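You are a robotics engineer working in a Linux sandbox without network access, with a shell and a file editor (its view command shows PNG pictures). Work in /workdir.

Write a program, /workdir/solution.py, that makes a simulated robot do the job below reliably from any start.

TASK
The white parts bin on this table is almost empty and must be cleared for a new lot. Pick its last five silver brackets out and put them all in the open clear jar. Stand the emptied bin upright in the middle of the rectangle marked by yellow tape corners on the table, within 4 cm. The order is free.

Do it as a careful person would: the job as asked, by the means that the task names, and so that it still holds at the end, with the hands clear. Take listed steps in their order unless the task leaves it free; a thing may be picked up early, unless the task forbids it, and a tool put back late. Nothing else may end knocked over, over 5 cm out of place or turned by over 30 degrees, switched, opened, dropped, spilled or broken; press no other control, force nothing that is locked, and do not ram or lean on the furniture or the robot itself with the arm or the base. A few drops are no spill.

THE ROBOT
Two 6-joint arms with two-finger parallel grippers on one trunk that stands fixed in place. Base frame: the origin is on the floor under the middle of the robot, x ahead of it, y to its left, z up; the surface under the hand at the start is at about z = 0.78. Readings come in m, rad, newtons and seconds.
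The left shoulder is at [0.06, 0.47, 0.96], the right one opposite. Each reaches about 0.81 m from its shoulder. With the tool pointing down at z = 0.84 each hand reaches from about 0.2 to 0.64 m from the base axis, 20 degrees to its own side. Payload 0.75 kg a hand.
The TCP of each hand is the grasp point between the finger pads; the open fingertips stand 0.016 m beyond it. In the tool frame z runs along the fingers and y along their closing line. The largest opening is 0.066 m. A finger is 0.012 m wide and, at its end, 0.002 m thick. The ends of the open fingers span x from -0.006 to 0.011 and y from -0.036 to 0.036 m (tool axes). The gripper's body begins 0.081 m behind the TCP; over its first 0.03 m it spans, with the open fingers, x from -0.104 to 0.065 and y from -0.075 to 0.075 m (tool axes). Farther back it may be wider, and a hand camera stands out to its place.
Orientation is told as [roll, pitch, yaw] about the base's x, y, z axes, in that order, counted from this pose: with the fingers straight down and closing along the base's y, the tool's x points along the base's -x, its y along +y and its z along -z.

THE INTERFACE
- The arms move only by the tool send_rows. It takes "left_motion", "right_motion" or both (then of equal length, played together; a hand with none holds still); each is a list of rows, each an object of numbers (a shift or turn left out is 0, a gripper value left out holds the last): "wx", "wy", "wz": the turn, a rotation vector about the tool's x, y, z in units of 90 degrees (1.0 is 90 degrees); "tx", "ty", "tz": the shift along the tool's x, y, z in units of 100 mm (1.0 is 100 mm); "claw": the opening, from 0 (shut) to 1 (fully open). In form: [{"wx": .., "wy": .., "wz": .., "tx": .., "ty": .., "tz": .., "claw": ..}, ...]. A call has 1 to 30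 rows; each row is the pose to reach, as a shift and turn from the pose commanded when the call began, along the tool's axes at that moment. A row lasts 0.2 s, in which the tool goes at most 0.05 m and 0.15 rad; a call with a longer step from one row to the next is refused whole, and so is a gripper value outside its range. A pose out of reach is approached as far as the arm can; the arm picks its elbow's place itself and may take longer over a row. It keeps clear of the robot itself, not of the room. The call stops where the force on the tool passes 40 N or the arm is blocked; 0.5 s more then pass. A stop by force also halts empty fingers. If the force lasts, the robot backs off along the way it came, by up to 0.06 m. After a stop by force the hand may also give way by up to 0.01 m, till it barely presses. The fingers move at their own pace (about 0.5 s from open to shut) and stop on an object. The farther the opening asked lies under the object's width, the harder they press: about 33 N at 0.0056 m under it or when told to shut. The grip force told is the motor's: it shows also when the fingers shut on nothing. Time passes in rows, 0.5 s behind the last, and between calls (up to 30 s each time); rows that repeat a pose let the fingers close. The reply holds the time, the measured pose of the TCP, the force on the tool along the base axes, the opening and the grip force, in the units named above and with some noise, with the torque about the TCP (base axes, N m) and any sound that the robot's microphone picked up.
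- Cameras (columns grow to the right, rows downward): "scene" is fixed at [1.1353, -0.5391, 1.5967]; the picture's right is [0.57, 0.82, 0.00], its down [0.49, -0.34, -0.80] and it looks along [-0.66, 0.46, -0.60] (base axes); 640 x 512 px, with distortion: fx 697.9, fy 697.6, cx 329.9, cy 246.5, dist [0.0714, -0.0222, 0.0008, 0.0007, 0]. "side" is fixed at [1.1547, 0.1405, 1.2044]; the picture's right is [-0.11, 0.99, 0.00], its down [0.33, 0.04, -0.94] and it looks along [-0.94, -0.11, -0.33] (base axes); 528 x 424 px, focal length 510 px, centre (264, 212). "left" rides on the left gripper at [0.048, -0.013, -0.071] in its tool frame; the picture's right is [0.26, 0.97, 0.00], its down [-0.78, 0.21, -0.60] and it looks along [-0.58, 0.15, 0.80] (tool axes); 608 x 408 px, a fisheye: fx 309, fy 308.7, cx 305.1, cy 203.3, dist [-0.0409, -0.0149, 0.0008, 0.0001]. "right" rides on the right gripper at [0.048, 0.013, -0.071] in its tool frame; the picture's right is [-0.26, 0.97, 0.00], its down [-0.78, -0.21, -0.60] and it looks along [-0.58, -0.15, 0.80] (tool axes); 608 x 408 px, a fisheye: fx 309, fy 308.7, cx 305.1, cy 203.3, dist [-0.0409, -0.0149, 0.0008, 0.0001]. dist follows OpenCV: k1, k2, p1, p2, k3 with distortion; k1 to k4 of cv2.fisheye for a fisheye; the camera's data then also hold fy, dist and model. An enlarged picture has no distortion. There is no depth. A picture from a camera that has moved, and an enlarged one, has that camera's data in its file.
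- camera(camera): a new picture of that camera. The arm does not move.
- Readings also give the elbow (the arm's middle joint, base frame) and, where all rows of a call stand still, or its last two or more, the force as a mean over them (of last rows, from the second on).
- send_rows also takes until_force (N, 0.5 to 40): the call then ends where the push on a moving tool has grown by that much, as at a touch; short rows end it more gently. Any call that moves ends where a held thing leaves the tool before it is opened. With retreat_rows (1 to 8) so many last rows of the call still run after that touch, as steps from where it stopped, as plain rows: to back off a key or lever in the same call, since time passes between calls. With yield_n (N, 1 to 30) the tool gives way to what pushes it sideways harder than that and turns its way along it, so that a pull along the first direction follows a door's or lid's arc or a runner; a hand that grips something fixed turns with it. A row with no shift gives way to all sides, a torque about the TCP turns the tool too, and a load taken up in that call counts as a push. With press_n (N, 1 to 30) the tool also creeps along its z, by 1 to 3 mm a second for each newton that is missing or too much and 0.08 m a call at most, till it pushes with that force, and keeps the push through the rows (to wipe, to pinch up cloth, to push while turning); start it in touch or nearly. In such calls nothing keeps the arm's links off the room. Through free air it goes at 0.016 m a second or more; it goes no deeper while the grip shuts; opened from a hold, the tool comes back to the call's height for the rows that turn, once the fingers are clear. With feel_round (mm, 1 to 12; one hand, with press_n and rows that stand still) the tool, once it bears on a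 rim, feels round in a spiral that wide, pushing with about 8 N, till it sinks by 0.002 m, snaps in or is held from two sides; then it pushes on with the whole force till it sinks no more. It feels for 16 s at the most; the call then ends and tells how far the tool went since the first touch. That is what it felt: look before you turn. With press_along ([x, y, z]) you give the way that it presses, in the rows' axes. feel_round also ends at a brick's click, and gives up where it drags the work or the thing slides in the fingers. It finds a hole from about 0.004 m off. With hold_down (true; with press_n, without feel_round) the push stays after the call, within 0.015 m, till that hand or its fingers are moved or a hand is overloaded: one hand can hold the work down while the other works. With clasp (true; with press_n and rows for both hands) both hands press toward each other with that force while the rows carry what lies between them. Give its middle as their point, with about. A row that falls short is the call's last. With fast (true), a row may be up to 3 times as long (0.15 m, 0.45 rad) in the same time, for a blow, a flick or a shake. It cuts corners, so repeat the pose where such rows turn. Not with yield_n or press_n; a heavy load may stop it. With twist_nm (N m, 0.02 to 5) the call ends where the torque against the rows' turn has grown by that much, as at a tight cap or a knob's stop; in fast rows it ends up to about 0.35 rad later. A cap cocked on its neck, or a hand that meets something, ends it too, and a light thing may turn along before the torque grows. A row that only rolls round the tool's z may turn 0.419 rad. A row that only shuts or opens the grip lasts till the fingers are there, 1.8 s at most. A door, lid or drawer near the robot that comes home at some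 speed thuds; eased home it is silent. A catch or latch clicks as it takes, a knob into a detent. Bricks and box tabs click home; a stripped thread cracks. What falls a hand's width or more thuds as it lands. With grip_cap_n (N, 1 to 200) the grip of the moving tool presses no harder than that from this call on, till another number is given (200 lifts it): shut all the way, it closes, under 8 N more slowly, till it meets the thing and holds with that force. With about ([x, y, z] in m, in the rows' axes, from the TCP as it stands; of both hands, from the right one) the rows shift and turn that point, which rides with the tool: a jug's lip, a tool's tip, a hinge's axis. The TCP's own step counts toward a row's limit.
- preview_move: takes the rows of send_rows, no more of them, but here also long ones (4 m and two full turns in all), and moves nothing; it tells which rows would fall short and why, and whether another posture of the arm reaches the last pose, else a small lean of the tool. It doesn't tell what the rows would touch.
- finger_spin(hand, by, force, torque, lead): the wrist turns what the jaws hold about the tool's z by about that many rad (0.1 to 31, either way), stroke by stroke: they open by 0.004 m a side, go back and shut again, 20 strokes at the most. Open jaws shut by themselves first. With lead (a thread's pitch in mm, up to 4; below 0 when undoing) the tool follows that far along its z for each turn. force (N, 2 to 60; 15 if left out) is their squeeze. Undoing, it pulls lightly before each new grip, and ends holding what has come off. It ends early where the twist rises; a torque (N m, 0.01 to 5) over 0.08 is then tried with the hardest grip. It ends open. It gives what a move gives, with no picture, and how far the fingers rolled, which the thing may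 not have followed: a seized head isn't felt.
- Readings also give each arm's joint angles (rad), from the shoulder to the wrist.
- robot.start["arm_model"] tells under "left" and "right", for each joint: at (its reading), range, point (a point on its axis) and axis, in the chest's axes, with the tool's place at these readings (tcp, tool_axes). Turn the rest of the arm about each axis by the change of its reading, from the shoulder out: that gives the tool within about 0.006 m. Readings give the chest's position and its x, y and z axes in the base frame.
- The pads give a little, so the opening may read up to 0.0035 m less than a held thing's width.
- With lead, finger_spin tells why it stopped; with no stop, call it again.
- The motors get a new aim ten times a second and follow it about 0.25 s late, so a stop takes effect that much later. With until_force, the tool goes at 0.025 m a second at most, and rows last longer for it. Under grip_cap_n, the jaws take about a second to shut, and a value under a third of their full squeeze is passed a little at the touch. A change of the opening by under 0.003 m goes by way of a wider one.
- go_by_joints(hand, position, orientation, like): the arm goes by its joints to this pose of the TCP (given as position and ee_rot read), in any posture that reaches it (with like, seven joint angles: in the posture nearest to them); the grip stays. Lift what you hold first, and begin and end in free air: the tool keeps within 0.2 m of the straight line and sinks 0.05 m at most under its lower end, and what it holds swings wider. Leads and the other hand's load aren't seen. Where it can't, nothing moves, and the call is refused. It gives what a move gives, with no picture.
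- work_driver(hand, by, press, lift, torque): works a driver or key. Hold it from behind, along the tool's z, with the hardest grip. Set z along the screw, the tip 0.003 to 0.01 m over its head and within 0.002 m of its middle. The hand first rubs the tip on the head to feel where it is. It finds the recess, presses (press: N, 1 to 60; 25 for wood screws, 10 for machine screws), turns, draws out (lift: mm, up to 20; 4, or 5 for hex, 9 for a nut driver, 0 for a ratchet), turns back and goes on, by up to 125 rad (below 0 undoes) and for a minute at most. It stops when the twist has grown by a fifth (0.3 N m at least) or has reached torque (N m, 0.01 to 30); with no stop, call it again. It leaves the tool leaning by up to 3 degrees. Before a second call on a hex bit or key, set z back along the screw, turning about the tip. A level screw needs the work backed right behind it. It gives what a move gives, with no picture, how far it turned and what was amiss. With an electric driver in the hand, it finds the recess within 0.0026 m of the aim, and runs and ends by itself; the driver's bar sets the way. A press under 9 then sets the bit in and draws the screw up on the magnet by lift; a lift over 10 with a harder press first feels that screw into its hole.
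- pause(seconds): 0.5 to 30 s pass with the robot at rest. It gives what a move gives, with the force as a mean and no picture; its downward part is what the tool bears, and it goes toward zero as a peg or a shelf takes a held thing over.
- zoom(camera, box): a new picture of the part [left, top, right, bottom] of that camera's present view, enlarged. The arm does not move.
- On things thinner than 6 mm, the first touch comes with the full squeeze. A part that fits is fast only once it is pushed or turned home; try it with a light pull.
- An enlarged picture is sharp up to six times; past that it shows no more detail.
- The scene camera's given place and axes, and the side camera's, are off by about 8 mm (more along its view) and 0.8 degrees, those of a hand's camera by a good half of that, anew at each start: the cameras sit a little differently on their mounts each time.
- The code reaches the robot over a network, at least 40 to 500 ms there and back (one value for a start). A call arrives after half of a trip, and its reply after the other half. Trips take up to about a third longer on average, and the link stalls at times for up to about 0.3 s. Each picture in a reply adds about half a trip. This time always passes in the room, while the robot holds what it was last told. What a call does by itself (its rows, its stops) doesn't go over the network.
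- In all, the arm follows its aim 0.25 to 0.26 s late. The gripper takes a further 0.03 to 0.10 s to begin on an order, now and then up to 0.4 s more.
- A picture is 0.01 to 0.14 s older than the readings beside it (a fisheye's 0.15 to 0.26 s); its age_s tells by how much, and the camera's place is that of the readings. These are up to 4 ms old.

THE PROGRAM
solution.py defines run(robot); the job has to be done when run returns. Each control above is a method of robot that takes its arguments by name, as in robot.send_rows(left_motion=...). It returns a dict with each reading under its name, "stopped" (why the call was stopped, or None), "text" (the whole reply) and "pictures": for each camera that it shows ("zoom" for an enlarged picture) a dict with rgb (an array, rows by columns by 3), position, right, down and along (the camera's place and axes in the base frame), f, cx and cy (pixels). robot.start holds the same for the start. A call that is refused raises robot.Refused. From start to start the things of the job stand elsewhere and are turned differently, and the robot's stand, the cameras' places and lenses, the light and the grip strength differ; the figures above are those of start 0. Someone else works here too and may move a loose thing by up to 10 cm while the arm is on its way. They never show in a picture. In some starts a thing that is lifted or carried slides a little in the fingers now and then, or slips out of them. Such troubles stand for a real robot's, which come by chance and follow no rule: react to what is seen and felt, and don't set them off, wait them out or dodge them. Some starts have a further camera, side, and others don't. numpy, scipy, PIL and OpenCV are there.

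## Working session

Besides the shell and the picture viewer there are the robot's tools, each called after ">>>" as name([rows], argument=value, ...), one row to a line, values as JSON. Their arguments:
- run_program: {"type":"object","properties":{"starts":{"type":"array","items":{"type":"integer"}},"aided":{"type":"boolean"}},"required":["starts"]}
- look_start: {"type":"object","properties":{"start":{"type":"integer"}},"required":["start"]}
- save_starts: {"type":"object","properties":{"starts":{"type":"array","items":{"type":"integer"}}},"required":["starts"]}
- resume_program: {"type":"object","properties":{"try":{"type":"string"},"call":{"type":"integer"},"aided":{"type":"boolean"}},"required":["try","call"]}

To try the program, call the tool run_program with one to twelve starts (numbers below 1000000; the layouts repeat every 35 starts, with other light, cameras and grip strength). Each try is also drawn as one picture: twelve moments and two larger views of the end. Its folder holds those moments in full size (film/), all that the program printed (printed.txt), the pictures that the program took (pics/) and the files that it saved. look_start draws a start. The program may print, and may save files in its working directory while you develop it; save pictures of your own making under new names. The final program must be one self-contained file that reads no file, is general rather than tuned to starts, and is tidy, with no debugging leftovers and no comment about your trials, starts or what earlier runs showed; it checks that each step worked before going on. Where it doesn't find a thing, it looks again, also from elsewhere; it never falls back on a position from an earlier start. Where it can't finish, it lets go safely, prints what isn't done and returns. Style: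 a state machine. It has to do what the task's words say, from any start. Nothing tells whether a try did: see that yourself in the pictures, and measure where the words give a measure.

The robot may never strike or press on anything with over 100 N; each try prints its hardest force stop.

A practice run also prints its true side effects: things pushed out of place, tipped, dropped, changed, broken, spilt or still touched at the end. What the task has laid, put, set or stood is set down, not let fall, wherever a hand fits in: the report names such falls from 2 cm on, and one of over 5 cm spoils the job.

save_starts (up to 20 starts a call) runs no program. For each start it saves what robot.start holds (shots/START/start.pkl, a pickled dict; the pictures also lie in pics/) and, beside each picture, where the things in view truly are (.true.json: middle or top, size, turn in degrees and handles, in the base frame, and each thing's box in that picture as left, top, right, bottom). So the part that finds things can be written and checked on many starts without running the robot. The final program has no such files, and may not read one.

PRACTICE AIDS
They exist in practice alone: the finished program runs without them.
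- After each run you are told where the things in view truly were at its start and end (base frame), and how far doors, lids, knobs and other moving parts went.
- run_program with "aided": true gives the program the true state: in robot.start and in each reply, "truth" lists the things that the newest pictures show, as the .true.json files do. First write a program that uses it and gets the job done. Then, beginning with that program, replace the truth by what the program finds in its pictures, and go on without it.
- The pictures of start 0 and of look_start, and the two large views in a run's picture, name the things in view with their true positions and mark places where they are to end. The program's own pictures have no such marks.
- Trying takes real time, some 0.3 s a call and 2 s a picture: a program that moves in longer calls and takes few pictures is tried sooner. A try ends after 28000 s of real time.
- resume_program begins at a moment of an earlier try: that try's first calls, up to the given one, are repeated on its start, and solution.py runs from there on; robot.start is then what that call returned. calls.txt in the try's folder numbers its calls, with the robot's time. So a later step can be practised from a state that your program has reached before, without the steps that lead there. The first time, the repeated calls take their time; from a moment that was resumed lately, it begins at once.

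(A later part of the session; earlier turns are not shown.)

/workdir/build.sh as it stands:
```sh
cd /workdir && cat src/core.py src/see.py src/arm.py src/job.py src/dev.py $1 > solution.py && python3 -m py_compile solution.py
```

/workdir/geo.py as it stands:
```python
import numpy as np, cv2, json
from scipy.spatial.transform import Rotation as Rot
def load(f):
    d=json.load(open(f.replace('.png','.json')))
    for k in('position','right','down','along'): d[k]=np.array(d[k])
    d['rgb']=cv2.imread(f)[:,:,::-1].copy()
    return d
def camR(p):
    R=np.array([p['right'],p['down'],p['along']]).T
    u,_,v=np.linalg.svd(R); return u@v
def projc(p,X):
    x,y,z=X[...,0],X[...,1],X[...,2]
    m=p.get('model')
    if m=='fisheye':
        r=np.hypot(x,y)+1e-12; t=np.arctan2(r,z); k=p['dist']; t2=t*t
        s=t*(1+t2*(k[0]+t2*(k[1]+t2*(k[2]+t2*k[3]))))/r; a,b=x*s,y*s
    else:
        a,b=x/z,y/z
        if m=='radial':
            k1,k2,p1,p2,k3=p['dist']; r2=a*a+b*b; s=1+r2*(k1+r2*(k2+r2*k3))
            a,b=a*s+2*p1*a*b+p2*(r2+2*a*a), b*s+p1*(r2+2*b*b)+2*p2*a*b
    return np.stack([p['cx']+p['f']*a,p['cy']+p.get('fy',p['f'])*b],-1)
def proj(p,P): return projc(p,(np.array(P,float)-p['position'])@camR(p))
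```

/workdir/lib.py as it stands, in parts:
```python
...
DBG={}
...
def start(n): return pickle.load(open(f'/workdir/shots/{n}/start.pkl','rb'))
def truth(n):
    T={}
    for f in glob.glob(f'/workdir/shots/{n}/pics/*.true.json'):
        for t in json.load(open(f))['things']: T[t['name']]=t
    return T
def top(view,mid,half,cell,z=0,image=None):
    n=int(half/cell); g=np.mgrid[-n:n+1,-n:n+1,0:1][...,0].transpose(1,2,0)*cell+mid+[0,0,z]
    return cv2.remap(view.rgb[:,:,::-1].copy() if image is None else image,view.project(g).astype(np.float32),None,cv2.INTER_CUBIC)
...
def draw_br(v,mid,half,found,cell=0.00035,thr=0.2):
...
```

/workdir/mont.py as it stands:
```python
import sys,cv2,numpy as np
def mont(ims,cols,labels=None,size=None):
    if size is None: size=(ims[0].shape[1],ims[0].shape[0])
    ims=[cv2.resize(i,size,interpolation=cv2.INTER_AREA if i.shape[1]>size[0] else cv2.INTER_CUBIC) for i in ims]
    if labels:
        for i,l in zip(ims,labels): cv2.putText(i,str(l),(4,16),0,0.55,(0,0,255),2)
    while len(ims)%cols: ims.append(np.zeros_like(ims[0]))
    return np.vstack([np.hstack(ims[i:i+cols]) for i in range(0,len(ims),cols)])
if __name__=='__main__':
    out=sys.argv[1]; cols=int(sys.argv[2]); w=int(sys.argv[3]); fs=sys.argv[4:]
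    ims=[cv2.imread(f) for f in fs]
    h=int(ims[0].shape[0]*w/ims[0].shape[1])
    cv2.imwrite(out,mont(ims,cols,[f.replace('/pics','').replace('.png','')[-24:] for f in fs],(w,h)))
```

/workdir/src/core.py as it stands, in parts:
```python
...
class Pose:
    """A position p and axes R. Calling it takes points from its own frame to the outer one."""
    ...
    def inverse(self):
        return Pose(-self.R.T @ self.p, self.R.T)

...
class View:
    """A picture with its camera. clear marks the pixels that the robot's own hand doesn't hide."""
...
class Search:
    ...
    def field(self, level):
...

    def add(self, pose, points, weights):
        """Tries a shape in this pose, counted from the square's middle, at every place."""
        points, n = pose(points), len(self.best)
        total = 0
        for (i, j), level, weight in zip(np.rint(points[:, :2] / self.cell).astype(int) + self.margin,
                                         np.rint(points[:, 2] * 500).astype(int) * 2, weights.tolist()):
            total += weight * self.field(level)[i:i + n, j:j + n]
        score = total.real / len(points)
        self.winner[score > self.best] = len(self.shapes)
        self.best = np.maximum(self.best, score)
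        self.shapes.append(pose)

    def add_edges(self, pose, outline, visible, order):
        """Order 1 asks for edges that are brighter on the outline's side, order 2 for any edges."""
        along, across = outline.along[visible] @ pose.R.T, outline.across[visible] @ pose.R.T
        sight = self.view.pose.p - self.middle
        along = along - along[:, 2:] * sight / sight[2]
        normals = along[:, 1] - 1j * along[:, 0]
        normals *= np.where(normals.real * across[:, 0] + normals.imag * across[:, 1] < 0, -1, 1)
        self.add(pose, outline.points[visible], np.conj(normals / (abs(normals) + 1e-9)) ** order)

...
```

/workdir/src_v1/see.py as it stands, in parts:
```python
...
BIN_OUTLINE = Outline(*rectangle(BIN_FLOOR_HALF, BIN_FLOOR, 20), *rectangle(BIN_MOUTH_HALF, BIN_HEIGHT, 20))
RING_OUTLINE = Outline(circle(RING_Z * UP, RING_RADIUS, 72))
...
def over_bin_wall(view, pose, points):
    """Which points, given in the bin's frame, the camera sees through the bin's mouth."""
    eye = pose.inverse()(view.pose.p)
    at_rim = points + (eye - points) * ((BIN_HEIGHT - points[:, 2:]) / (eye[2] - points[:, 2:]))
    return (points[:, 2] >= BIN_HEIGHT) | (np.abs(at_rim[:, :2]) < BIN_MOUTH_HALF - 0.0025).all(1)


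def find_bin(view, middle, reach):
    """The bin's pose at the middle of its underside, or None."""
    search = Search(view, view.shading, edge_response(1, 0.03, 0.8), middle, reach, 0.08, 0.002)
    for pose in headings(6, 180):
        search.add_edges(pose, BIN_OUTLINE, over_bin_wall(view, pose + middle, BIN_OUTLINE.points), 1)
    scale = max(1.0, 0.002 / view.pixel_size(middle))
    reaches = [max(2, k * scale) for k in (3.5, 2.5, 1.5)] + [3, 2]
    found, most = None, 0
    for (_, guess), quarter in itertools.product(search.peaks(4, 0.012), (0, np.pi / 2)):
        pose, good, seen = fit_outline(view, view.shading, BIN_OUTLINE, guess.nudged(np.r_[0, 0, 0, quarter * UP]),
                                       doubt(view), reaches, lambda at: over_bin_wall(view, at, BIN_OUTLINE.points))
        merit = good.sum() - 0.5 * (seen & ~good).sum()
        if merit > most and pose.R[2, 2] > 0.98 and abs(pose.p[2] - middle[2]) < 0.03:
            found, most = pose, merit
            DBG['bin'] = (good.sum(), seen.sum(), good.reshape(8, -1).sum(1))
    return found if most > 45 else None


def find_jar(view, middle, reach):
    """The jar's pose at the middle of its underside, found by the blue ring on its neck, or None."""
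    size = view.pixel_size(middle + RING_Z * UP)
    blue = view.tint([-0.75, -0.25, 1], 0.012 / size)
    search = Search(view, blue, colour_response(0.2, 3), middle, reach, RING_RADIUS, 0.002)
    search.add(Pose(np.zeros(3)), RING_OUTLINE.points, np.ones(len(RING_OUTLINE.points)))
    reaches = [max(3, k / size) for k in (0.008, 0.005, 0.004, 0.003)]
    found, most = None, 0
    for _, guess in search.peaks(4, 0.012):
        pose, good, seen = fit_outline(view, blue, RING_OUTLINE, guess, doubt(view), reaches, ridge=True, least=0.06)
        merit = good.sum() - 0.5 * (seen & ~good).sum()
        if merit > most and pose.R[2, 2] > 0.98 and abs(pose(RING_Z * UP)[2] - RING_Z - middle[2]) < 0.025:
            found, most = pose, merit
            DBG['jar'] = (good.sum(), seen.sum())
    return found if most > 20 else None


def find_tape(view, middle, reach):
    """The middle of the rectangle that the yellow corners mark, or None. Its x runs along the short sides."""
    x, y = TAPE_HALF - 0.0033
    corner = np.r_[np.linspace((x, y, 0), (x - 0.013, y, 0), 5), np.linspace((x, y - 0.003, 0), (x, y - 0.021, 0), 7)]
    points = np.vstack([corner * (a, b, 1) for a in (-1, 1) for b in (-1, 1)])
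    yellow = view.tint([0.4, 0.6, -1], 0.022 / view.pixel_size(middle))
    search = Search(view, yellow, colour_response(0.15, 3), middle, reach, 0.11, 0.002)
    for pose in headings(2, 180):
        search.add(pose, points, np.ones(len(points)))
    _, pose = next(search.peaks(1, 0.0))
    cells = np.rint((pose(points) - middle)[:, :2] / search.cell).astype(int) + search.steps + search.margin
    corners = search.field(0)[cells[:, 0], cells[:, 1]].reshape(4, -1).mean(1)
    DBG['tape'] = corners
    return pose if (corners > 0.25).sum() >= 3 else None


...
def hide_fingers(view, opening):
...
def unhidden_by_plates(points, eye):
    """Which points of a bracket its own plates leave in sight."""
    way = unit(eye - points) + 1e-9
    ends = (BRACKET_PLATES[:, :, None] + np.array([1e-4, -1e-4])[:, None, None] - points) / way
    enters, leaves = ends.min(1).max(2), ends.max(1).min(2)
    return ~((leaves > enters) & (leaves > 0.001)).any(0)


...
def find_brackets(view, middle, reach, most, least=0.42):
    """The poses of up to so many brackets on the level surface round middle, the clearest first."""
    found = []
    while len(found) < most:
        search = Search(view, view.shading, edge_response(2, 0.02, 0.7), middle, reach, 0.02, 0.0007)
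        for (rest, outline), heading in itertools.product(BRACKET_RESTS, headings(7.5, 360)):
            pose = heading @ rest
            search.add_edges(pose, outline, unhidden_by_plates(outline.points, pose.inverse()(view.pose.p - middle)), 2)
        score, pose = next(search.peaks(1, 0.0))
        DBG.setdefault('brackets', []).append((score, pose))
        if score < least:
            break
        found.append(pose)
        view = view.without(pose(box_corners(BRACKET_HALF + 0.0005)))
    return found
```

>>> run_program(starts=[24,25,26,27,28,29,30,31])

```text
start 24: the program ran to its end; ended at 197 s after 137 calls; force stops 0; side effects: none; picture: runs/017_start24/film.png
truly, at the start (base frame, m): steel bracket middle [0.398, 0.05, 0.824], turned 0.0 degrees; sample jar middle [0.404, -0.092, 0.821], turned -41.0 degrees; steel bracket middle [0.398, 0.077, 0.824], turned 0.0 degrees; steel bracket middle [0.398, 0.023, 0.824], turned 0.0 degrees; steel bracket middle [0.442, 0.068, 0.824], turned 0.0 degrees; steel bracket middle [0.442, 0.032, 0.824], turned 0.0 degrees; white parts bin middle [0.42, 0.05, 0.813], turned -90.0 degrees; yellow tape marks top [0.578, -0.03, 0.78], turned -90.0 degrees; jar lid middle [0.4, -0.2, 0.787], turned -90.0 degrees; rusty bracket middle [0.65, 0.265, 0.784], turned -127.0 degrees; pocket tray middle [0.582, 0.43, 0.784], turned -90.0 degrees; black bracket middle [0.705, 0.315, 0.784], turned -65.0 degrees
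truly, at the end (base frame, m): steel bracket middle [0.401, -0.095, 0.79], turned -59.0 degrees; sample jar middle [0.402, -0.092, 0.821], turned -40.0 degrees; steel bracket middle [0.404, -0.099, 0.788], turned -59.0 degrees; steel bracket middle [0.394, -0.085, 0.792], turned -83.0 degrees; steel bracket middle [0.416, -0.077, 0.789], turned -47.0 degrees; steel bracket middle [0.408, -0.112, 0.798], turned -68.0 degrees; white parts bin middle [0.57, -0.028, 0.813], turned -90.0 degrees; yellow tape marks top [0.578, -0.03, 0.78], turned -90.0 degrees; jar lid middle [0.4, -0.2, 0.787], turned -90.0 degrees; cable tie middle [0.687, -0.178, 0.782], turned 140.0 degrees; rusty bracket middle [0.65, 0.265, 0.784], turned -127.0 degrees; lamp head middle [0.665, -0.433, 1.235], turned to 45.0 degrees (shut -30.0, open 45.0); black bracket middle [0.705, 0.315, 0.784], turned -65.0 degrees; task lamp middle [0.646, -0.488, 0.982], turned -90.0 degrees
truly, parts that move: lamp head turns from -30 (shut) to 45 (open) degrees: 45 at the start, 45 to 45 on the way, 45 at the end; lamp button slides from 0 (shut) to 2 (open) mm: -0 at the start, -0 to -0 on the way, -0 at the end; left cupboard right door turns from 0 (shut) to 100 (open) degrees: 0 at the start, 0 to 0 on the way, 0 at the end
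visits {'prepare': 1, 'survey': 1, 'choose_bracket': 6, 'approach': 5, 'pick': 5, 'carry': 5, 'release': 5, 'search_table': 1, 'plan_push': 4, 'push': 3, 'finish': 1}

start 25: the program ran to its end; ended at 232 s after 129 calls; force stops 0; side effects: none; picture: runs/017_start25/film.png
truly, at the start (base frame, m): steel bracket middle [0.398, 0.05, 0.824], turned 0.0 degrees; sample jar middle [0.394, -0.097, 0.821], turned -61.0 degrees; steel bracket middle [0.398, 0.077, 0.824], turned 0.0 degrees; steel bracket middle [0.398, 0.023, 0.824], turned 0.0 degrees; steel bracket middle [0.442, 0.068, 0.824], turned 0.0 degrees; steel bracket middle [0.442, 0.032, 0.824], turned 0.0 degrees; white parts bin middle [0.42, 0.05, 0.813], turned -90.0 degrees; yellow tape marks top [0.578, -0.03, 0.78], turned -90.0 degrees; jar lid middle [0.4, -0.2, 0.787], turned -90.0 degrees; rusty bracket middle [0.65, 0.265, 0.784], turned -127.0 degrees; pocket tray middle [0.582, 0.43, 0.784], turned -90.0 degrees; black bracket middle [0.705, 0.315, 0.784], turned -65.0 degrees
truly, at the end (base frame, m): steel bracket middle [0.394, -0.105, 0.79], turned -59.0 degrees; sample jar middle [0.39, -0.096, 0.821], turned -59.0 degrees; steel bracket middle [0.401, -0.104, 0.788], turned -59.0 degrees; steel bracket middle [0.392, -0.098, 0.792], turned -60.0 degrees; steel bracket middle [0.381, -0.109, 0.792], turned -60.0 degrees; steel bracket middle [0.39, -0.089, 0.794], turned -48.0 degrees; white parts bin middle [0.558, -0.031, 0.813], turned -88.0 degrees; yellow tape marks top [0.578, -0.03, 0.78], turned -90.0 degrees; rusty bracket middle [0.65, 0.265, 0.784], turned -127.0 degrees; jar lid middle [0.4, -0.2, 0.787], turned -90.0 degrees; black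 bracket middle [0.705, 0.315, 0.784], turned -65.0 degrees; cable tie middle [0.687, -0.178, 0.782], turned 140.0 degrees; yellow zinc bracket middle [0.785, 0.32, 0.784], turned -20.0 degrees; pocket tray middle [0.582, 0.43, 0.784], turned -90.0 degrees; pass tray middle [0.7, 0.465, 0.794], turned -87.0 degrees; task lamp middle [0.646, -0.488, 0.982], turned -90.0 degrees
truly, parts that move: lamp button slides from 0 (shut) to 2 (open) mm: -0 at the start, -0 to -0 on the way, -0 at the end; lamp head turns from -30 (shut) to 45 (open) degrees: 45 at the start, 45 to 45 on the way, 45 at the end; left cupboard right door turns from 0 (shut) to 100 (open) degrees: 0 at the start, 0 to 0 on the way, 0 at the end
visits {'prepare': 1, 'survey': 1, 'choose_bracket': 6, 'approach': 5, 'pick': 5, 'carry': 5, 'release': 5, 'search_table': 1, 'plan_push': 3, 'push': 2, 'finish': 1}

start 26: the program ran to its end; ended at 169 s after 132 calls; force stops 0; side effects: none; picture: runs/017_start26/film.png
truly, at the start (base frame, m): steel bracket middle [0.398, 0.05, 0.824], turned 0.0 degrees; sample jar middle [0.4, -0.079, 0.821], turned 16.0 degrees; steel bracket middle [0.398, 0.077, 0.824], turned 0.0 degrees; steel bracket middle [0.398, 0.023, 0.824], turned 0.0 degrees; steel bracket middle [0.442, 0.068, 0.824], turned 0.0 degrees; steel bracket middle [0.442, 0.032, 0.824], turned 0.0 degrees; white parts bin middle [0.42, 0.05, 0.813], turned -90.0 degrees; yellow tape marks top [0.578, -0.03, 0.78], turned -90.0 degrees; jar lid middle [0.4, -0.2, 0.787], turned -90.0 degrees; rusty bracket middle [0.65, 0.265, 0.784], turned -127.0 degrees; pocket tray middle [0.582, 0.43, 0.784], turned -90.0 degrees; black bracket middle [0.705,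 0.315, 0.784], turned -65.0 degrees
truly, at the end (base frame, m): steel bracket middle [0.421, -0.081, 0.79], turned -97.0 degrees; sample jar middle [0.399, -0.079, 0.821], turned 16.0 degrees; steel bracket middle [0.391, -0.079, 0.789], turned 162.0 degrees; steel bracket middle [0.379, -0.087, 0.791], turned -76.0 degrees; steel bracket middle [0.408, -0.091, 0.79], turned -65.0 degrees; steel bracket middle [0.406, -0.081, 0.794], turned -99.0 degrees; white parts bin middle [0.557, -0.032, 0.813], turned -90.0 degrees; yellow tape marks top [0.578, -0.03, 0.78], turned -90.0 degrees; rusty bracket middle [0.65, 0.265, 0.784], turned -127.0 degrees; jar lid middle [0.4, -0.2, 0.787], turned -90.0 degrees; black bracket middle [0.705, 0.315, 0.784], turned -65.0 degrees; cable tie middle [0.687, -0.178, 0.782], turned 140.0 degrees; yellow zinc bracket middle [0.785, 0.32, 0.784], turned -20.0 degrees; pocket tray middle [0.582, 0.43, 0.784], turned -90.0 degrees; lamp head middle [0.665, -0.433, 1.235], turned to 45.0 degrees (shut -30.0, open 45.0); pass tray middle [0.7, 0.465, 0.794], turned -87.0 degrees
truly, parts that move: lamp head turns from -30 (shut) to 45 (open) degrees: 45 at the start, 45 to 45 on the way, 45 at the end; lamp button slides from 0 (shut) to 2 (open) mm: -0 at the start, -0 to -0 on the way, -0 at the end; left cupboard right door turns from 0 (shut) to 100 (open) degrees: 0 at the start, 0 to 0 on the way, 0 at the end
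visits {'prepare': 1, 'survey': 1, 'choose_bracket': 6, 'approach': 5, 'pick': 5, 'carry': 5, 'release': 5, 'search_table': 1, 'plan_push': 3, 'push': 2, 'finish': 1}

start 27: the program ran to its end; ended at 195 s after 139 calls; force stops 0; side effects: none; picture: runs/017_start27/film.png
truly, at the start (base frame, m): steel bracket middle [0.398, 0.05, 0.824], turned 0.0 degrees; sample jar middle [0.403, -0.09, 0.821], turned -87.0 degrees; steel bracket middle [0.398, 0.077, 0.824], turned 0.0 degrees; steel bracket middle [0.398, 0.023, 0.824], turned 0.0 degrees; steel bracket middle [0.442, 0.068, 0.824], turned 0.0 degrees; steel bracket middle [0.442, 0.032, 0.824], turned 0.0 degrees; white parts bin middle [0.42, 0.05, 0.813], turned -90.0 degrees; yellow tape marks top [0.578, -0.03, 0.78], turned -90.0 degrees; jar lid middle [0.4, -0.2, 0.787], turned -90.0 degrees; rusty bracket middle [0.65, 0.265, 0.784], turned -127.0 degrees; pocket tray middle [0.582, 0.43, 0.784], turned -90.0 degrees; black bracket middle [0.705, 0.315, 0.784], turned -65.0 degrees
truly, at the end (base frame, m): steel bracket middle [0.408, -0.089, 0.789], turned -85.0 degrees; sample jar middle [0.403, -0.089, 0.821], turned -87.0 degrees; steel bracket middle [0.399, -0.104, 0.788], turned 12.0 degrees; steel bracket middle [0.39, -0.08, 0.788], turned -91.0 degrees; steel bracket middle [0.409, -0.103, 0.794], turned -75.0 degrees; steel bracket middle [0.409, -0.081, 0.794], turned -50.0 degrees; white parts bin middle [0.567, -0.042, 0.813], turned -93.0 degrees; yellow tape marks top [0.578, -0.03, 0.78], turned -90.0 degrees; jar lid middle [0.4, -0.2, 0.787], turned -90.0 degrees; cable tie middle [0.687, -0.178, 0.782], turned 140.0 degrees; rusty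 bracket middle [0.65, 0.265, 0.784], turned -127.0 degrees; task lamp middle [0.646, -0.488, 0.982], turned -90.0 degrees; black bracket middle [0.705, 0.315, 0.784], turned -65.0 degrees
truly, parts that move: lamp head turns from -30 (shut) to 45 (open) degrees: 45 at the start, 45 to 45 on the way, 45 at the end; lamp button slides from 0 (shut) to 2 (open) mm: -0 at the start, -0 to -0 on the way, -0 at the end; left cupboard right door turns from 0 (shut) to 100 (open) degrees: 0 at the start, 0 to 0 on the way, 0 at the end
visits {'prepare': 1, 'survey': 1, 'choose_bracket': 6, 'approach': 5, 'pick': 5, 'carry': 5, 'release': 5, 'search_table': 1, 'plan_push': 4, 'push': 3, 'finish': 1}

start 28: the program ran to its end; ended at 173 s after 128 calls; force stops 0; side effects: none; picture: runs/017_start28/film.png
truly, at the start (base frame, m): steel bracket middle [0.398, 0.05, 0.824], turned 0.0 degrees; sample jar middle [0.396, -0.091, 0.821], turned -177.0 degrees; steel bracket middle [0.398, 0.077, 0.824], turned 0.0 degrees; steel bracket middle [0.398, 0.023, 0.824], turned 0.0 degrees; steel bracket middle [0.442, 0.068, 0.824], turned 0.0 degrees; steel bracket middle [0.442, 0.032, 0.824], turned 0.0 degrees; white parts bin middle [0.42, 0.05, 0.813], turned -90.0 degrees; yellow tape marks top [0.578, -0.03, 0.78], turned -90.0 degrees; jar lid middle [0.4, -0.2, 0.787], turned -90.0 degrees
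truly, at the end (base frame, m): steel bracket middle [0.396, -0.105, 0.788], turned -46.0 degrees; sample jar middle [0.393, -0.091, 0.821], turned -176.0 degrees; steel bracket middle [0.392, -0.068, 0.791], turned -179.0 degrees; steel bracket middle [0.409, -0.092, 0.788], turned 118.0 degrees; steel bracket middle [0.392, -0.093, 0.792], turned -61.0 degrees; steel bracket middle [0.392, -0.097, 0.79], turned -58.0 degrees; white parts bin middle [0.555, -0.032, 0.813], turned -90.0 degrees; yellow tape marks top [0.578, -0.03, 0.78], turned -90.0 degrees; rusty bracket middle [0.65, 0.265, 0.784], turned -127.0 degrees; jar lid middle [0.4, -0.2, 0.787], turned -90.0 degrees; black bracket middle [0.705, 0.315, 0.784], turned -65.0 degrees; cable tie middle [0.687, -0.178, 0.782], turned 140.0 degrees; yellow zinc bracket middle [0.785, 0.32, 0.784], turned -20.0 degrees; pocket tray middle [0.582, 0.43, 0.784], turned -90.0 degrees; task lamp middle [0.646, -0.488, 0.982], turned -90.0 degrees; pass tray middle [0.7, 0.465, 0.794], turned -87.0 degrees
truly, parts that move: lamp head turns from -30 (shut) to 45 (open) degrees: 45 at the start, 45 to 45 on the way, 45 at the end; left cupboard right door turns from 0 (shut) to 100 (open) degrees: 0 at the start, 0 to 0 on the way, 0 at the end
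visits {'prepare': 1, 'survey': 1, 'choose_bracket': 6, 'approach': 5, 'pick': 5, 'carry': 5, 'release': 5, 'search_table': 1, 'plan_push': 3, 'push': 2, 'finish': 1}

start 29: the program ran to its end; ended at 185 s after 136 calls; force stops 0; side effects: none; picture: runs/017_start29/film.png
truly, at the start (base frame, m): steel bracket middle [0.398, 0.05, 0.824], turned 0.0 degrees; sample jar middle [0.402, -0.093, 0.821], turned -31.0 degrees; steel bracket middle [0.398, 0.077, 0.824], turned 0.0 degrees; steel bracket middle [0.398, 0.023, 0.824], turned 0.0 degrees; steel bracket middle [0.442, 0.068, 0.824], turned 0.0 degrees; steel bracket middle [0.442, 0.032, 0.824], turned 0.0 degrees; white parts bin middle [0.42, 0.05, 0.813], turned -90.0 degrees; yellow tape marks top [0.578, -0.03, 0.78], turned -90.0 degrees; jar lid middle [0.4, -0.2, 0.787], turned -90.0 degrees
truly, at the end (base frame, m): sample jar middle [0.402, -0.092, 0.821], turned -30.0 degrees; steel bracket middle [0.389, -0.07, 0.8], turned 119.0 degrees; steel bracket middle [0.402, -0.092, 0.794], turned -58.0 degrees; white parts bin middle [0.565, -0.041, 0.813], turned -93.0 degrees; yellow tape marks top [0.578, -0.03, 0.78], turned -90.0 degrees; jar lid middle [0.4, -0.2, 0.787], turned -90.0 degrees; cable tie middle [0.687, -0.178, 0.782], turned 140.0 degrees; rusty bracket middle [0.65, 0.265, 0.784], turned -127.0 degrees; lamp button middle [0.596, -0.476, 0.802], slid to -0.0 (shut 0.0, open 0.002); lamp head middle [0.665, -0.433, 1.235], turned to 45.0 degrees (shut -30.0, open 45.0); task lamp middle [0.646, -0.488, 0.982], turned -90.0 degrees; black bracket middle [0.705, 0.315, 0.784], turned -65.0 degrees
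truly, parts that move: lamp button slides from 0 (shut) to 2 (open) mm: -0 at the start, -0 to -0 on the way, -0 at the end; lamp head turns from -30 (shut) to 45 (open) degrees: 45 at the start, 45 to 45 on the way, 45 at the end; left cupboard right door turns from 0 (shut) to 100 (open) degrees: 0 at the start, 0 to 0 on the way, 0 at the end
visits {'prepare': 1, 'survey': 1, 'choose_bracket': 6, 'approach': 5, 'pick': 5, 'carry': 5, 'release': 5, 'search_table': 1, 'plan_push': 4, 'push': 3, 'finish': 1}

start 30: the program ran to its end; ended at 348 s after 273 calls; force stops 0; side effects: none; picture: runs/017_start30/film.png
truly, at the start (base frame, m): steel bracket middle [0.398, 0.1, 0.824], turned 0.0 degrees; sample jar middle [0.407, -0.042, 0.821], turned 160.0 degrees; steel bracket middle [0.398, 0.127, 0.824], turned 0.0 degrees; steel bracket middle [0.398, 0.073, 0.824], turned 0.0 degrees; steel bracket middle [0.442, 0.118, 0.824], turned 0.0 degrees; steel bracket middle [0.442, 0.082, 0.824], turned 0.0 degrees; white parts bin middle [0.42, 0.1, 0.813], turned -90.0 degrees; yellow tape marks top [0.578, 0.02, 0.78], turned -90.0 degrees; jar lid middle [0.4, -0.15, 0.787], turned -90.0 degrees
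truly, at the end (base frame, m): steel bracket middle [0.41, -0.043, 0.789], turned -56.0 degrees; sample jar middle [0.407, -0.041, 0.821], turned 159.0 degrees; steel bracket middle [0.404, -0.037, 0.793], turned -55.0 degrees; steel bracket middle [0.416, -0.054, 0.796], turned -55.0 degrees; steel bracket middle [0.4, -0.032, 0.798], turned -59.0 degrees; steel bracket middle [0.416, -0.053, 0.801], turned -54.0 degrees; white parts bin middle [0.571, 0.018, 0.813], turned -93.0 degrees; yellow tape marks top [0.578, 0.02, 0.78], turned -90.0 degrees; jar lid middle [0.4, -0.15, 0.787], turned -90.0 degrees; cable tie middle [0.687, -0.128, 0.782], turned 140.0 degrees; rusty bracket middle [0.65, 0.315, 0.784], turned -127.0 degrees; lamp head middle [0.665, -0.383, 1.235], turned to 45.0 degrees (shut -30.0, open 45.0); task lamp middle [0.646, -0.438, 0.982], turned -90.0 degrees; black bracket middle [0.705, 0.365, 0.784], turned -65.0 degrees
truly, parts that move: lamp head turns from -30 (shut) to 45 (open) degrees: 45 at the start, 45 to 45 on the way, 45 at the end; lamp button slides from 0 (shut) to 2 (open) mm: -0 at the start, -0 to -0 on the way, -0 at the end; left cupboard right door turns from 0 (shut) to 100 (open) degrees: 0 at the start, 0 to 0 on the way, 0 at the end
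visits {'prepare': 1, 'survey': 1, 'choose_bracket': 17, 'approach': 16, 'pick': 16, 'carry': 5, 'release': 5, 'search_table': 1, 'plan_push': 4, 'push': 3, 'finish': 1}

start 31: the program ran to its end; ended at 181 s after 139 calls; force stops 0; side effects: none; picture: runs/017_start31/film.png
truly, at the start (base frame, m): steel bracket middle [0.398, 0.05, 0.824], turned 0.0 degrees; sample jar middle [0.407, -0.079, 0.821], turned 84.0 degrees; steel bracket middle [0.398, 0.077, 0.824], turned 0.0 degrees; steel bracket middle [0.398, 0.023, 0.824], turned 0.0 degrees; steel bracket middle [0.442, 0.068, 0.824], turned 0.0 degrees; steel bracket middle [0.442, 0.032, 0.824], turned 0.0 degrees; white parts bin middle [0.42, 0.05, 0.813], turned -90.0 degrees; yellow tape marks top [0.578, -0.03, 0.78], turned -90.0 degrees; jar lid middle [0.4, -0.2, 0.787], turned -90.0 degrees; rusty bracket middle [0.65, 0.265, 0.784], turned -127.0 degrees
truly, at the end (base frame, m): steel bracket middle [0.42, -0.086, 0.789], turned 37.0 degrees; sample jar middle [0.405, -0.08, 0.821], turned 85.0 degrees; steel bracket middle [0.398, -0.1, 0.788], turned 161.0 degrees; steel bracket middle [0.408, -0.084, 0.79], turned -51.0 degrees; steel bracket middle [0.405, -0.09, 0.801], turned -47.0 degrees; steel bracket middle [0.399, -0.079, 0.791], turned -61.0 degrees; white parts bin middle [0.57, -0.03, 0.813], turned -91.0 degrees; yellow tape marks top [0.578, -0.03, 0.78], turned -90.0 degrees; jar lid middle [0.4, -0.2, 0.787], turned -90.0 degrees; cable tie middle [0.687, -0.178, 0.782], turned 140.0 degrees; rusty bracket middle [0.65, 0.265, 0.784], turned -127.0 degrees; lamp button middle [0.596, -0.476, 0.802], slid to -0.0 (shut 0.0, open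 0.002); lamp head middle [0.665, -0.433, 1.235], turned to 45.0 degrees (shut -30.0, open 45.0); black bracket middle [0.705, 0.315, 0.784], turned -65.0 degrees; task lamp middle [0.646, -0.488, 0.982], turned -90.0 degrees
truly, parts that move: lamp button slides from 0 (shut) to 2 (open) mm: -0 at the start, -0 to -0 on the way, -0 at the end; lamp head turns from -30 (shut) to 45 (open) degrees: 45 at the start, 45 to 45 on the way, 45 at the end; left cupboard right door turns from 0 (shut) to 100 (open) degrees: 0 at the start, 0 to 0 on the way, 0 at the end
visits {'prepare': 1, 'survey': 1, 'choose_bracket': 6, 'approach': 5, 'pick': 5, 'carry': 5, 'release': 5, 'search_table': 1, 'plan_push': 4, 'push': 3, 'finish': 1}
```

```bash
cd /workdir && cat >> lib.py <<'EOF'

import os
def picmap(run):
    calls=[int(l.split()[0]) for l in open(run+'/calls.txt') if l.split()[-1]=='camera']
    pics=sorted((f for f in glob.glob(run+'/pics/*.png') if not os.path.basename(f).startswith('000')),key=lambda f:int(os.path.basename(f).split('_')[0]))
    return dict(zip(calls[-len(pics):],pics)),len(calls),len(pics)
def logged(run,whats=None):
    if not os.path.exists(run+'/views.pkl'): return
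    M,_,_=picmap(run)
    for e in pickle.load(open(run+'/views.pkl','rb')):
        if whats and e['what'] not in whats: continue
        ks=[k for k in M if k<=e['n']]
        f=M[max(ks)]
        v=View(geo.load(f)); v.pose=Pose(*e['pose'])
        if e['hand']: v.hand=Pose(*e['hand']); hide_fingers(v,e['opening'])
        e['file']=f
        yield v,e
EOF
python3 - <<'EOF'
from lib import *
for r in sorted(glob.glob('runs/01[5-7]_*'))[:3]:
    M,a,b=picmap(r); print(r,a,b,list(M.items())[:4])
for v,e in logged('runs/016_start20',('sweep',)):
    print(e['file'],e['side'],[(t['centre'],t['yaw'],t['tilt']) for t in e['truth'] if t['name']=='steel bracket'])
    break
EOF
python3 mont.py v/m.png 2 700 runs/017_start29/film/11*.png $(ls runs/017_start29/pics/*left.png | tail -2) $(ls runs/015_start13/pics/*left.png | tail -1)
```

```text
runs/015_start10 51 51 [(3, 'runs/015_start10/pics/004_left.png'), (4, 'runs/015_start10/pics/005_scene.png'), (6, 'runs/015_start10/pics/007_left.png'), (7, 'runs/015_start10/pics/008_scene.png')]
runs/015_start11 30 30 [(3, 'runs/015_start11/pics/003_left.png'), (4, 'runs/015_start11/pics/005_scene.png'), (6, 'runs/015_start11/pics/007_left.png'), (7, 'runs/015_start11/pics/008_scene.png')]
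runs/015_start12 49 49 [(3, 'runs/015_start12/pics/004_left.png'), (4, 'runs/015_start12/pics/005_scene.png'), (6, 'runs/015_start12/pics/007_left.png'), (7, 'runs/015_start12/pics/008_scene.png')]
runs/016_start20/pics/115_left.png left [([0.424, -0.07, 0.787], 145.0, 90), ([0.403, -0.057, 0.787], -3.0, 90), ([0.488, -0.078, 0.784], -180.0, 180), ([0.344, -0.073, 0.785], -88.0, 156), ([0.433, -0.044, 0.784], 28.0, 0)]
```

View /workdir/v/m.png

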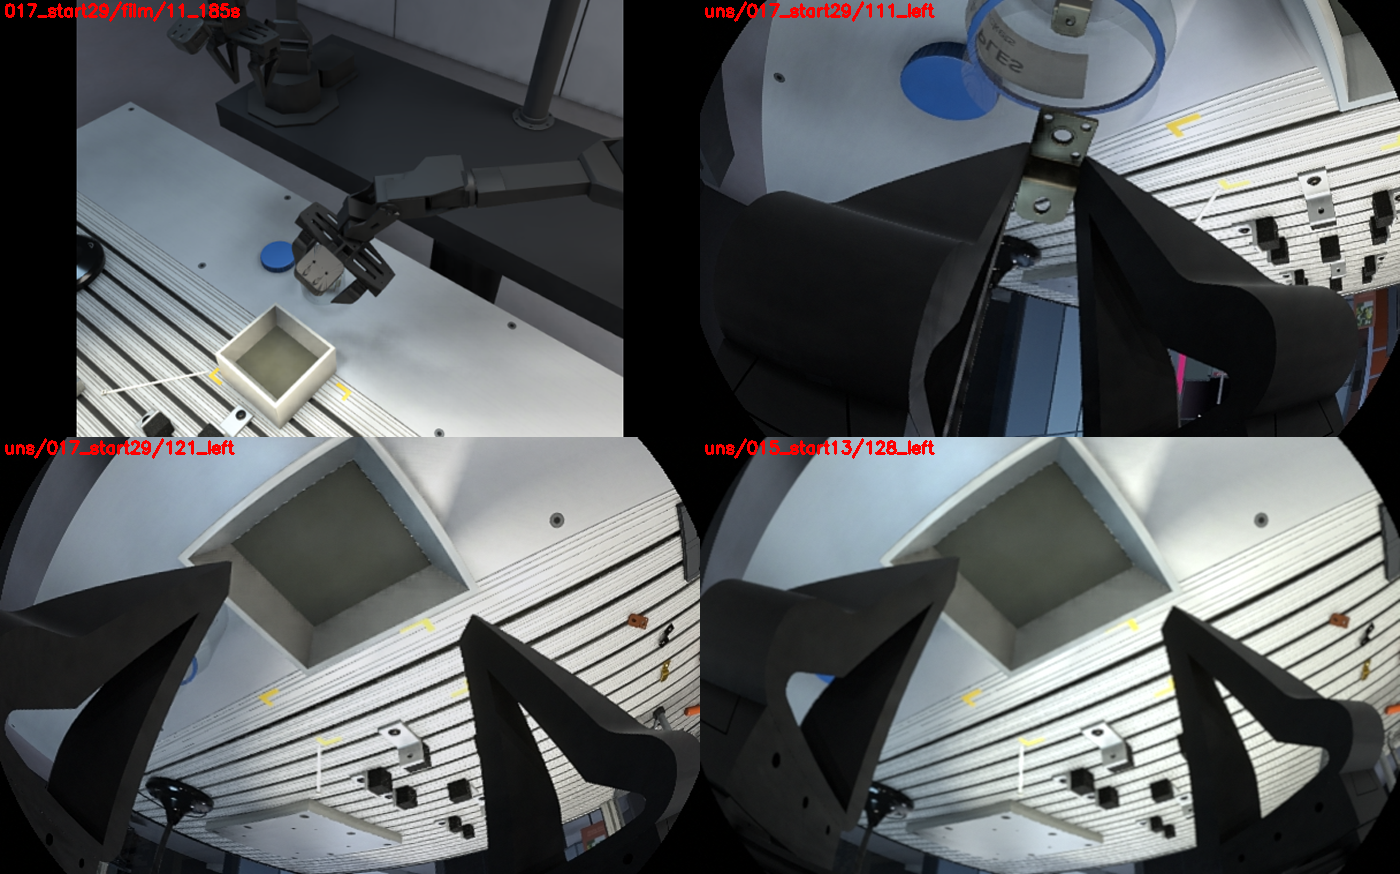

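```bash
cd /workdir && python3 - <<'EOF'
from lib import *
for n in range(35):
    st=start(n); P=st['pictures']; T=truth(n)
    print(n,np.round(P['scene']['position'],2),np.round(P['side']['position'],2) if 'side' in P else None, T['white parts bin']['centre'][:2],T['white parts bin']['yaw'],np.round(st['chest position'],3))
EOF
```

```text
0 [ 1.14 -0.54  1.6 ] [1.15 0.14 1.2 ] [0.42, 0.1] -90.0 [0.   0.   0.96]
1 [ 0.98 -0.1   1.49] [0.76 0.65 1.21] [0.42, 0.05] -90.0 [-0.    0.    0.96]
2 [ 0.77 -0.26  1.62] [0.64 0.71 1.22] [0.42, 0.05] -90.0 [ 0.   -0.    0.96]
3 [0.94 0.05 1.55] [ 0.92 -0.53  1.21] [0.42, 0.05] -90.0 [ 0.   -0.    0.96]
4 [ 1.02 -0.07  1.45] [-0.23  0.53  1.16] [0.42, 0.1] -90.0 [ 0.   -0.    0.96]
5 [0.86 0.36 1.53] [ 1.05 -0.32  1.17] [0.42, 0.1] -90.0 [0.   0.   0.96]
6 [0.75 0.46 1.51] [ 1.   -0.43  1.23] [0.42, 0.05] -90.0 [0.   0.   0.96]
7 [1.08 0.67 1.71] [ 1.13 -0.01  1.28] [0.42, 0.1] -90.0 [-0.   -0.    0.96]
8 [0.86 0.43 1.47] [0.09 0.71 1.22] [0.42, 0.05] -90.0 [-0.    0.    0.96]
9 [0.89 0.45 1.46] [ 0.94 -0.51  1.15] [0.42, 0.05] -90.0 [0.   0.   0.96]
10 [ 0.77 -0.33  1.55] [-0.22  0.51  1.18] [0.42, 0.1] -90.0 [-0.    0.    0.96]
11 [0.86 0.07 1.62] [ 0.86 -0.54  1.29] [0.42, 0.05] -90.0 [-0.    0.    0.96]
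12 [0.35 0.56 1.52] [1.11 0.03 1.29] [0.42, 0.05] -90.0 [ 0.   -0.    0.96]
13 [0.82 0.51 1.4 ] [ 1.13 -0.11  1.23] [0.42, 0.05] -90.0 [0.   0.   0.96]
14 [0.96 0.11 1.53] [ 0.87 -0.58  1.16] [0.42, 0.05] -90.0 [0.   0.   0.96]
15 [0.82 0.31 1.59] [0.44 0.77 1.28] [0.42, 0.05] -90.0 [ 0.   -0.    0.96]
16 [ 0.53 -0.6   1.45] [0.9  0.56 1.26] [0.43, 0.066] -92.0 [ 0.   -0.    0.96]
17 [0.85 0.06 1.63] [ 1.06 -0.32  1.23] [0.42, 0.05] -90.0 [-0.    0.    0.96]
18 [ 0.49 -0.67  1.39] [-0.17  0.51  1.13] [0.42, 0.05] -90.0 [-0.   -0.    0.96]
19 [0.76 0.4  1.55] [-0.12  0.55  1.23] [0.42, 0.05] -90.0 [-0.   -0.    0.96]
20 [1.   0.01 1.49] [ 0.9  -0.54  1.2 ] [0.42, 0.05] -90.0 [ 0.   -0.    0.96]
21 [ 1.02 -0.26  1.37] [0.83 0.64 1.27] [0.42, 0.05] -90.0 [-0.    0.    0.96]
22 [0.99 0.1  1.51] [0.55 0.78 1.3 ] [0.42, 0.1] -90.0 [ 0.   -0.    0.96]
23 [0.25 0.69 1.36] [1.14 0.01 1.22] [0.42, 0.05] -90.0 [-0.    0.    0.96]
24 [ 0.9  -0.04  1.59] [0.51 0.75 1.31] [0.42, 0.05] -90.0 [0.   0.   0.96]
25 [ 0.36 -0.6   1.46] [ 1.06 -0.34  1.21] [0.42, 0.05] -90.0 [ 0.   -0.    0.96]
26 [1.07 0.   1.41] [0.58 0.75 1.29] [0.42, 0.05] -90.0 [0.   0.   0.96]
27 [ 1.05 -0.06  1.43] [0.91 0.58 1.27] [0.42, 0.05] -90.0 [0.   0.   0.96]
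28 [ 0.54 -0.68  1.36] [ 1.12 -0.01  1.25] [0.42, 0.05] -90.0 [ 0.   -0.    0.96]
29 [0.83 0.33 1.56] [ 0.95 -0.45  1.29] [0.42, 0.05] -90.0 [ 0.   -0.    0.96]
30 [0.94 0.04 1.54] [0.71 0.69 1.26] [0.42, 0.1] -90.0 [-0.   -0.    0.96]
31 [ 0.89 -0.18  1.57] [0.21 0.71 1.28] [0.42, 0.05] -90.0 [0.   0.   0.96]
32 [0.49 0.61 1.46] [1.12 0.05 1.27] [0.42, 0.05] -90.0 [-0.    0.    0.96]
33 [ 0.87 -0.21  1.57] [-0.17  0.55  1.13] [0.42, 0.05] -90.0 [ 0.   -0.    0.96]
34 [0.49 0.59 1.48] [ 0.92 -0.5   1.28] [0.42, 0.05] -90.0 [-0.   -0.    0.96]
```

```bash
cd /workdir && cat > t7.py <<'EOF'
from lib import *
ims=[];labs=[]
for run,idx in (('runs/016_start18',(1,2,3,6,7,8)),('runs/016_start21',(5,)),('runs/015_start10',(4,5)),('runs/017_start30',(4,5)),('runs/016_start19',(5,))):
    L=list(logged(run,('brackets',)))
    for i in idx:
        v,e=L[i]; DBG.pop('brackets',None); find_brackets(v,e['arg'],0.042,4)
        ims.append(draw_br(v,e['arg'],0.06,[],0.0003)); labs.append(run[-7:]+f' {i} '+' '.join(f'{s*100:.0f}' for s,_ in DBG['brackets']))
cv2.imwrite('v/m.png',mont.mont(ims,4,labs))
EOF
python3 t7.py
```

```text
(no output)
```

View /workdir/v/m.png

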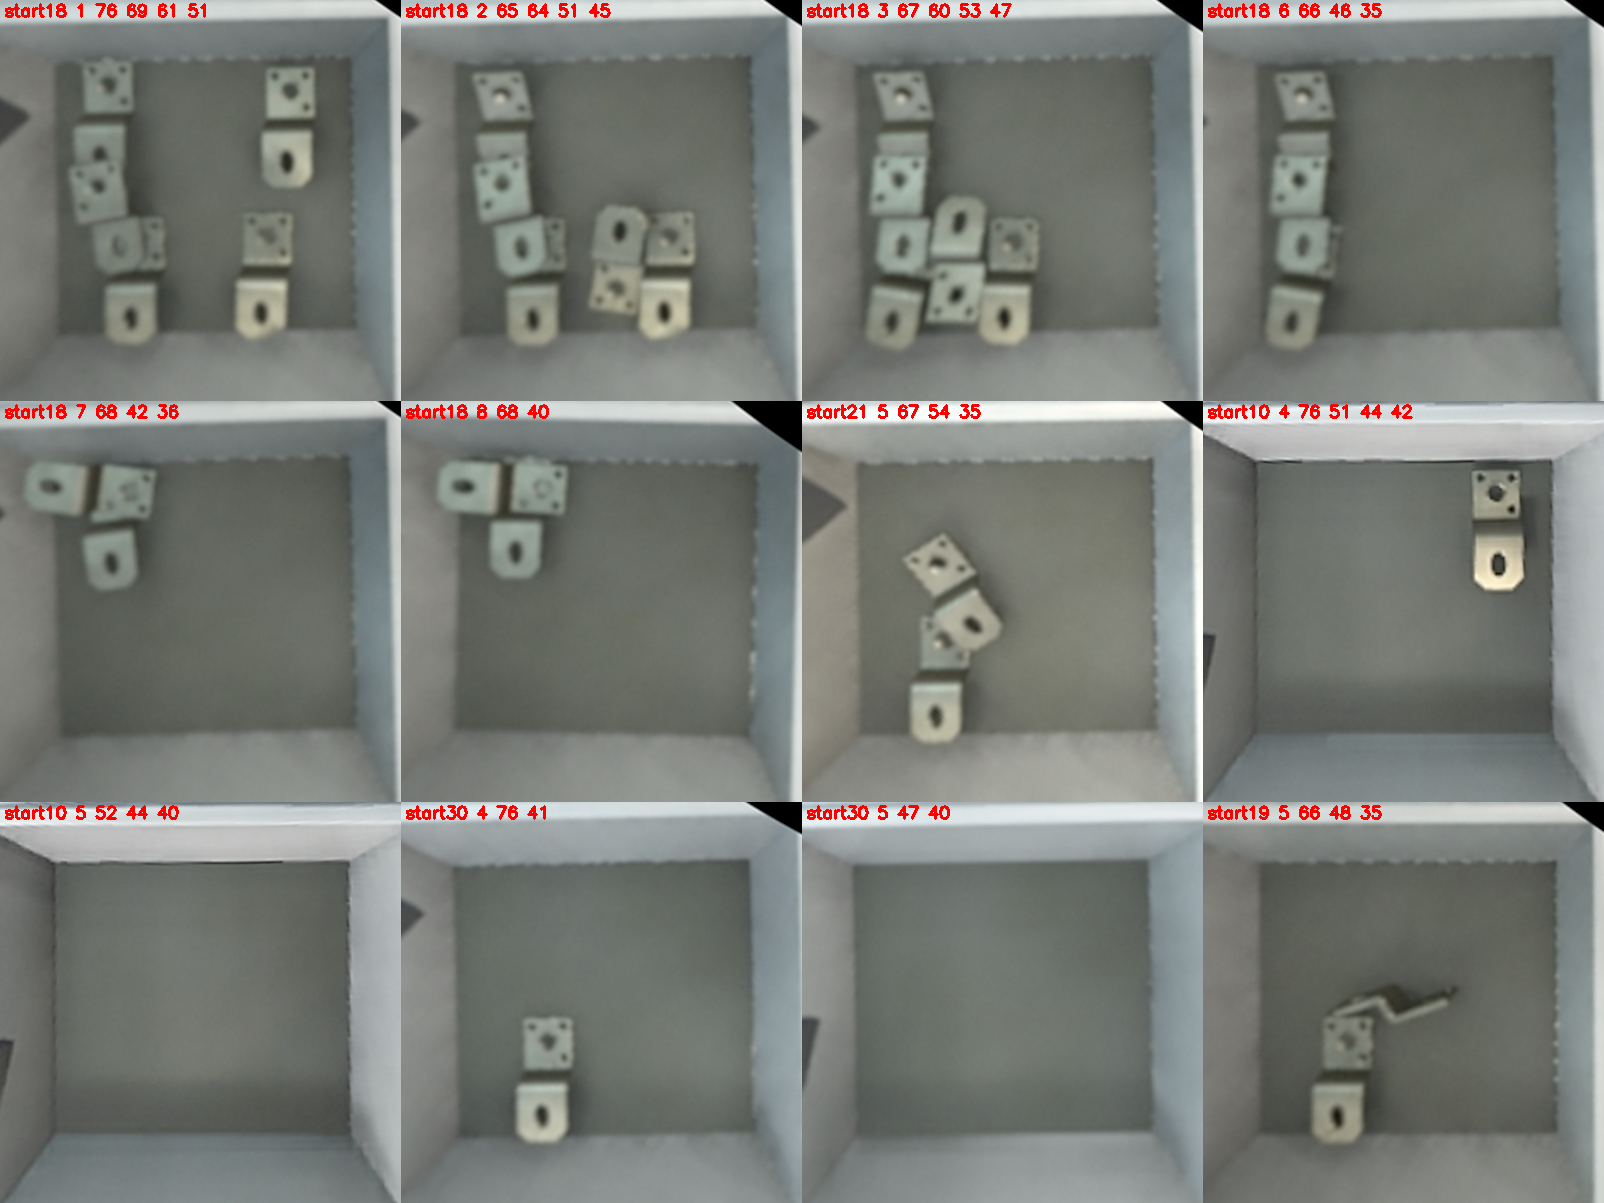

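```bash
cd /workdir && python3 - <<'EOF'
p='src/core.py'; s=open(p).read()
s=s.replace('''    def add(self, pose, points, weights):
        """Tries a shape in this pose, counted from the square's middle, at every place."""
        points, n = pose(points), len(self.best)
        total = 0
        for (i, j), level, weight in zip(np.rint(points[:, :2] / self.cell).astype(int) + self.margin,
                                         np.rint(points[:, 2] * 500).astype(int) * 2, weights.tolist()):
            total += weight * self.field(level)[i:i + n, j:j + n]
        score = total.real / len(points)
        self.winner[score > self.best] = len(self.shapes)
        self.best = np.maximum(self.best, score)
        self.shapes.append(pose)

    def add_edges(self, pose, outline, visible, order):
''','''    def score(self, points, weights):
        """The mean of the field under these points, counted from the square's middle, at every place."""
        total, n = 0, len(self.best)
        for (i, j), level, weight in zip(np.rint(points[:, :2] / self.cell).astype(int) + self.margin,
                                         np.rint(points[:, 2] * 500).astype(int) * 2, weights.tolist()):
            total += weight * self.field(level)[i:i + n, j:j + n]
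        return total.real / len(points)

    def add(self, pose, score):
        self.winner[score > self.best] = len(self.shapes)
        self.best = np.maximum(self.best, score)
        self.shapes.append(pose)

    def edge_score(self, pose, outline, visible, order):
''')
s=s.replace("self.add(pose, outline.points[visible], np.conj(normals / (abs(normals) + 1e-9)) ** order)","return self.score(pose(outline.points[visible]), np.conj(normals / (abs(normals) + 1e-9)) ** order)")
open(p,'w').write(s)
p='src/see.py'; s=open(p).read()
s=s.replace("search.add_edges(pose, BIN_OUTLINE, over_bin_wall(view, pose + middle, BIN_OUTLINE.points), 1)","search.add(pose, search.edge_score(pose, BIN_OUTLINE, over_bin_wall(view, pose + middle, BIN_OUTLINE.points), 1))")
s=s.replace("search.add(Pose(np.zeros(3)), RING_OUTLINE.points, np.ones(len(RING_OUTLINE.points)))","search.add(Pose(np.zeros(3)), search.score(RING_OUTLINE.points, np.ones(len(RING_OUTLINE.points))))")
s=s.replace("search.add(pose, points, np.ones(len(points)))","search.add(pose, search.score(pose(points), np.ones(len(points))))")
s=s.replace("search.add_edges(pose, outline, unhidden_by_plates(outline.points, pose.inverse()(view.pose.p - middle)), 2)","search.add(pose, search.edge_score(pose, outline, unhidden_by_plates(outline.points, pose.inverse()(view.pose.p - middle)), 2))")
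open(p,'w').write(s)
EOF
cat > t8.py <<'EOF'
from lib import *
# sweep views: rectified, with the truth marked
ims=[];labs=[]
for n in (18,19,20,22):
    for v,e in logged(f'runs/016_start{n}',('sweep',)):
        if len(ims)>=12: break
        if (len(labs)+n)%2 and False: continue
        B=[t for t in e['truth'] if t['name']=='white parts bin']
        im=top(v,e['arg'],0.09,0.00045,0.004); im=(255*(im.clip(0,255)/255)**0.8).astype('uint8')
        ims.append(im); labs.append(f"{n} {e['side']} {e['n']}")
cv2.imwrite('v/m.png',mont.mont(ims,4,labs))
EOF
python3 t8.py
```

```text
(no output)
```

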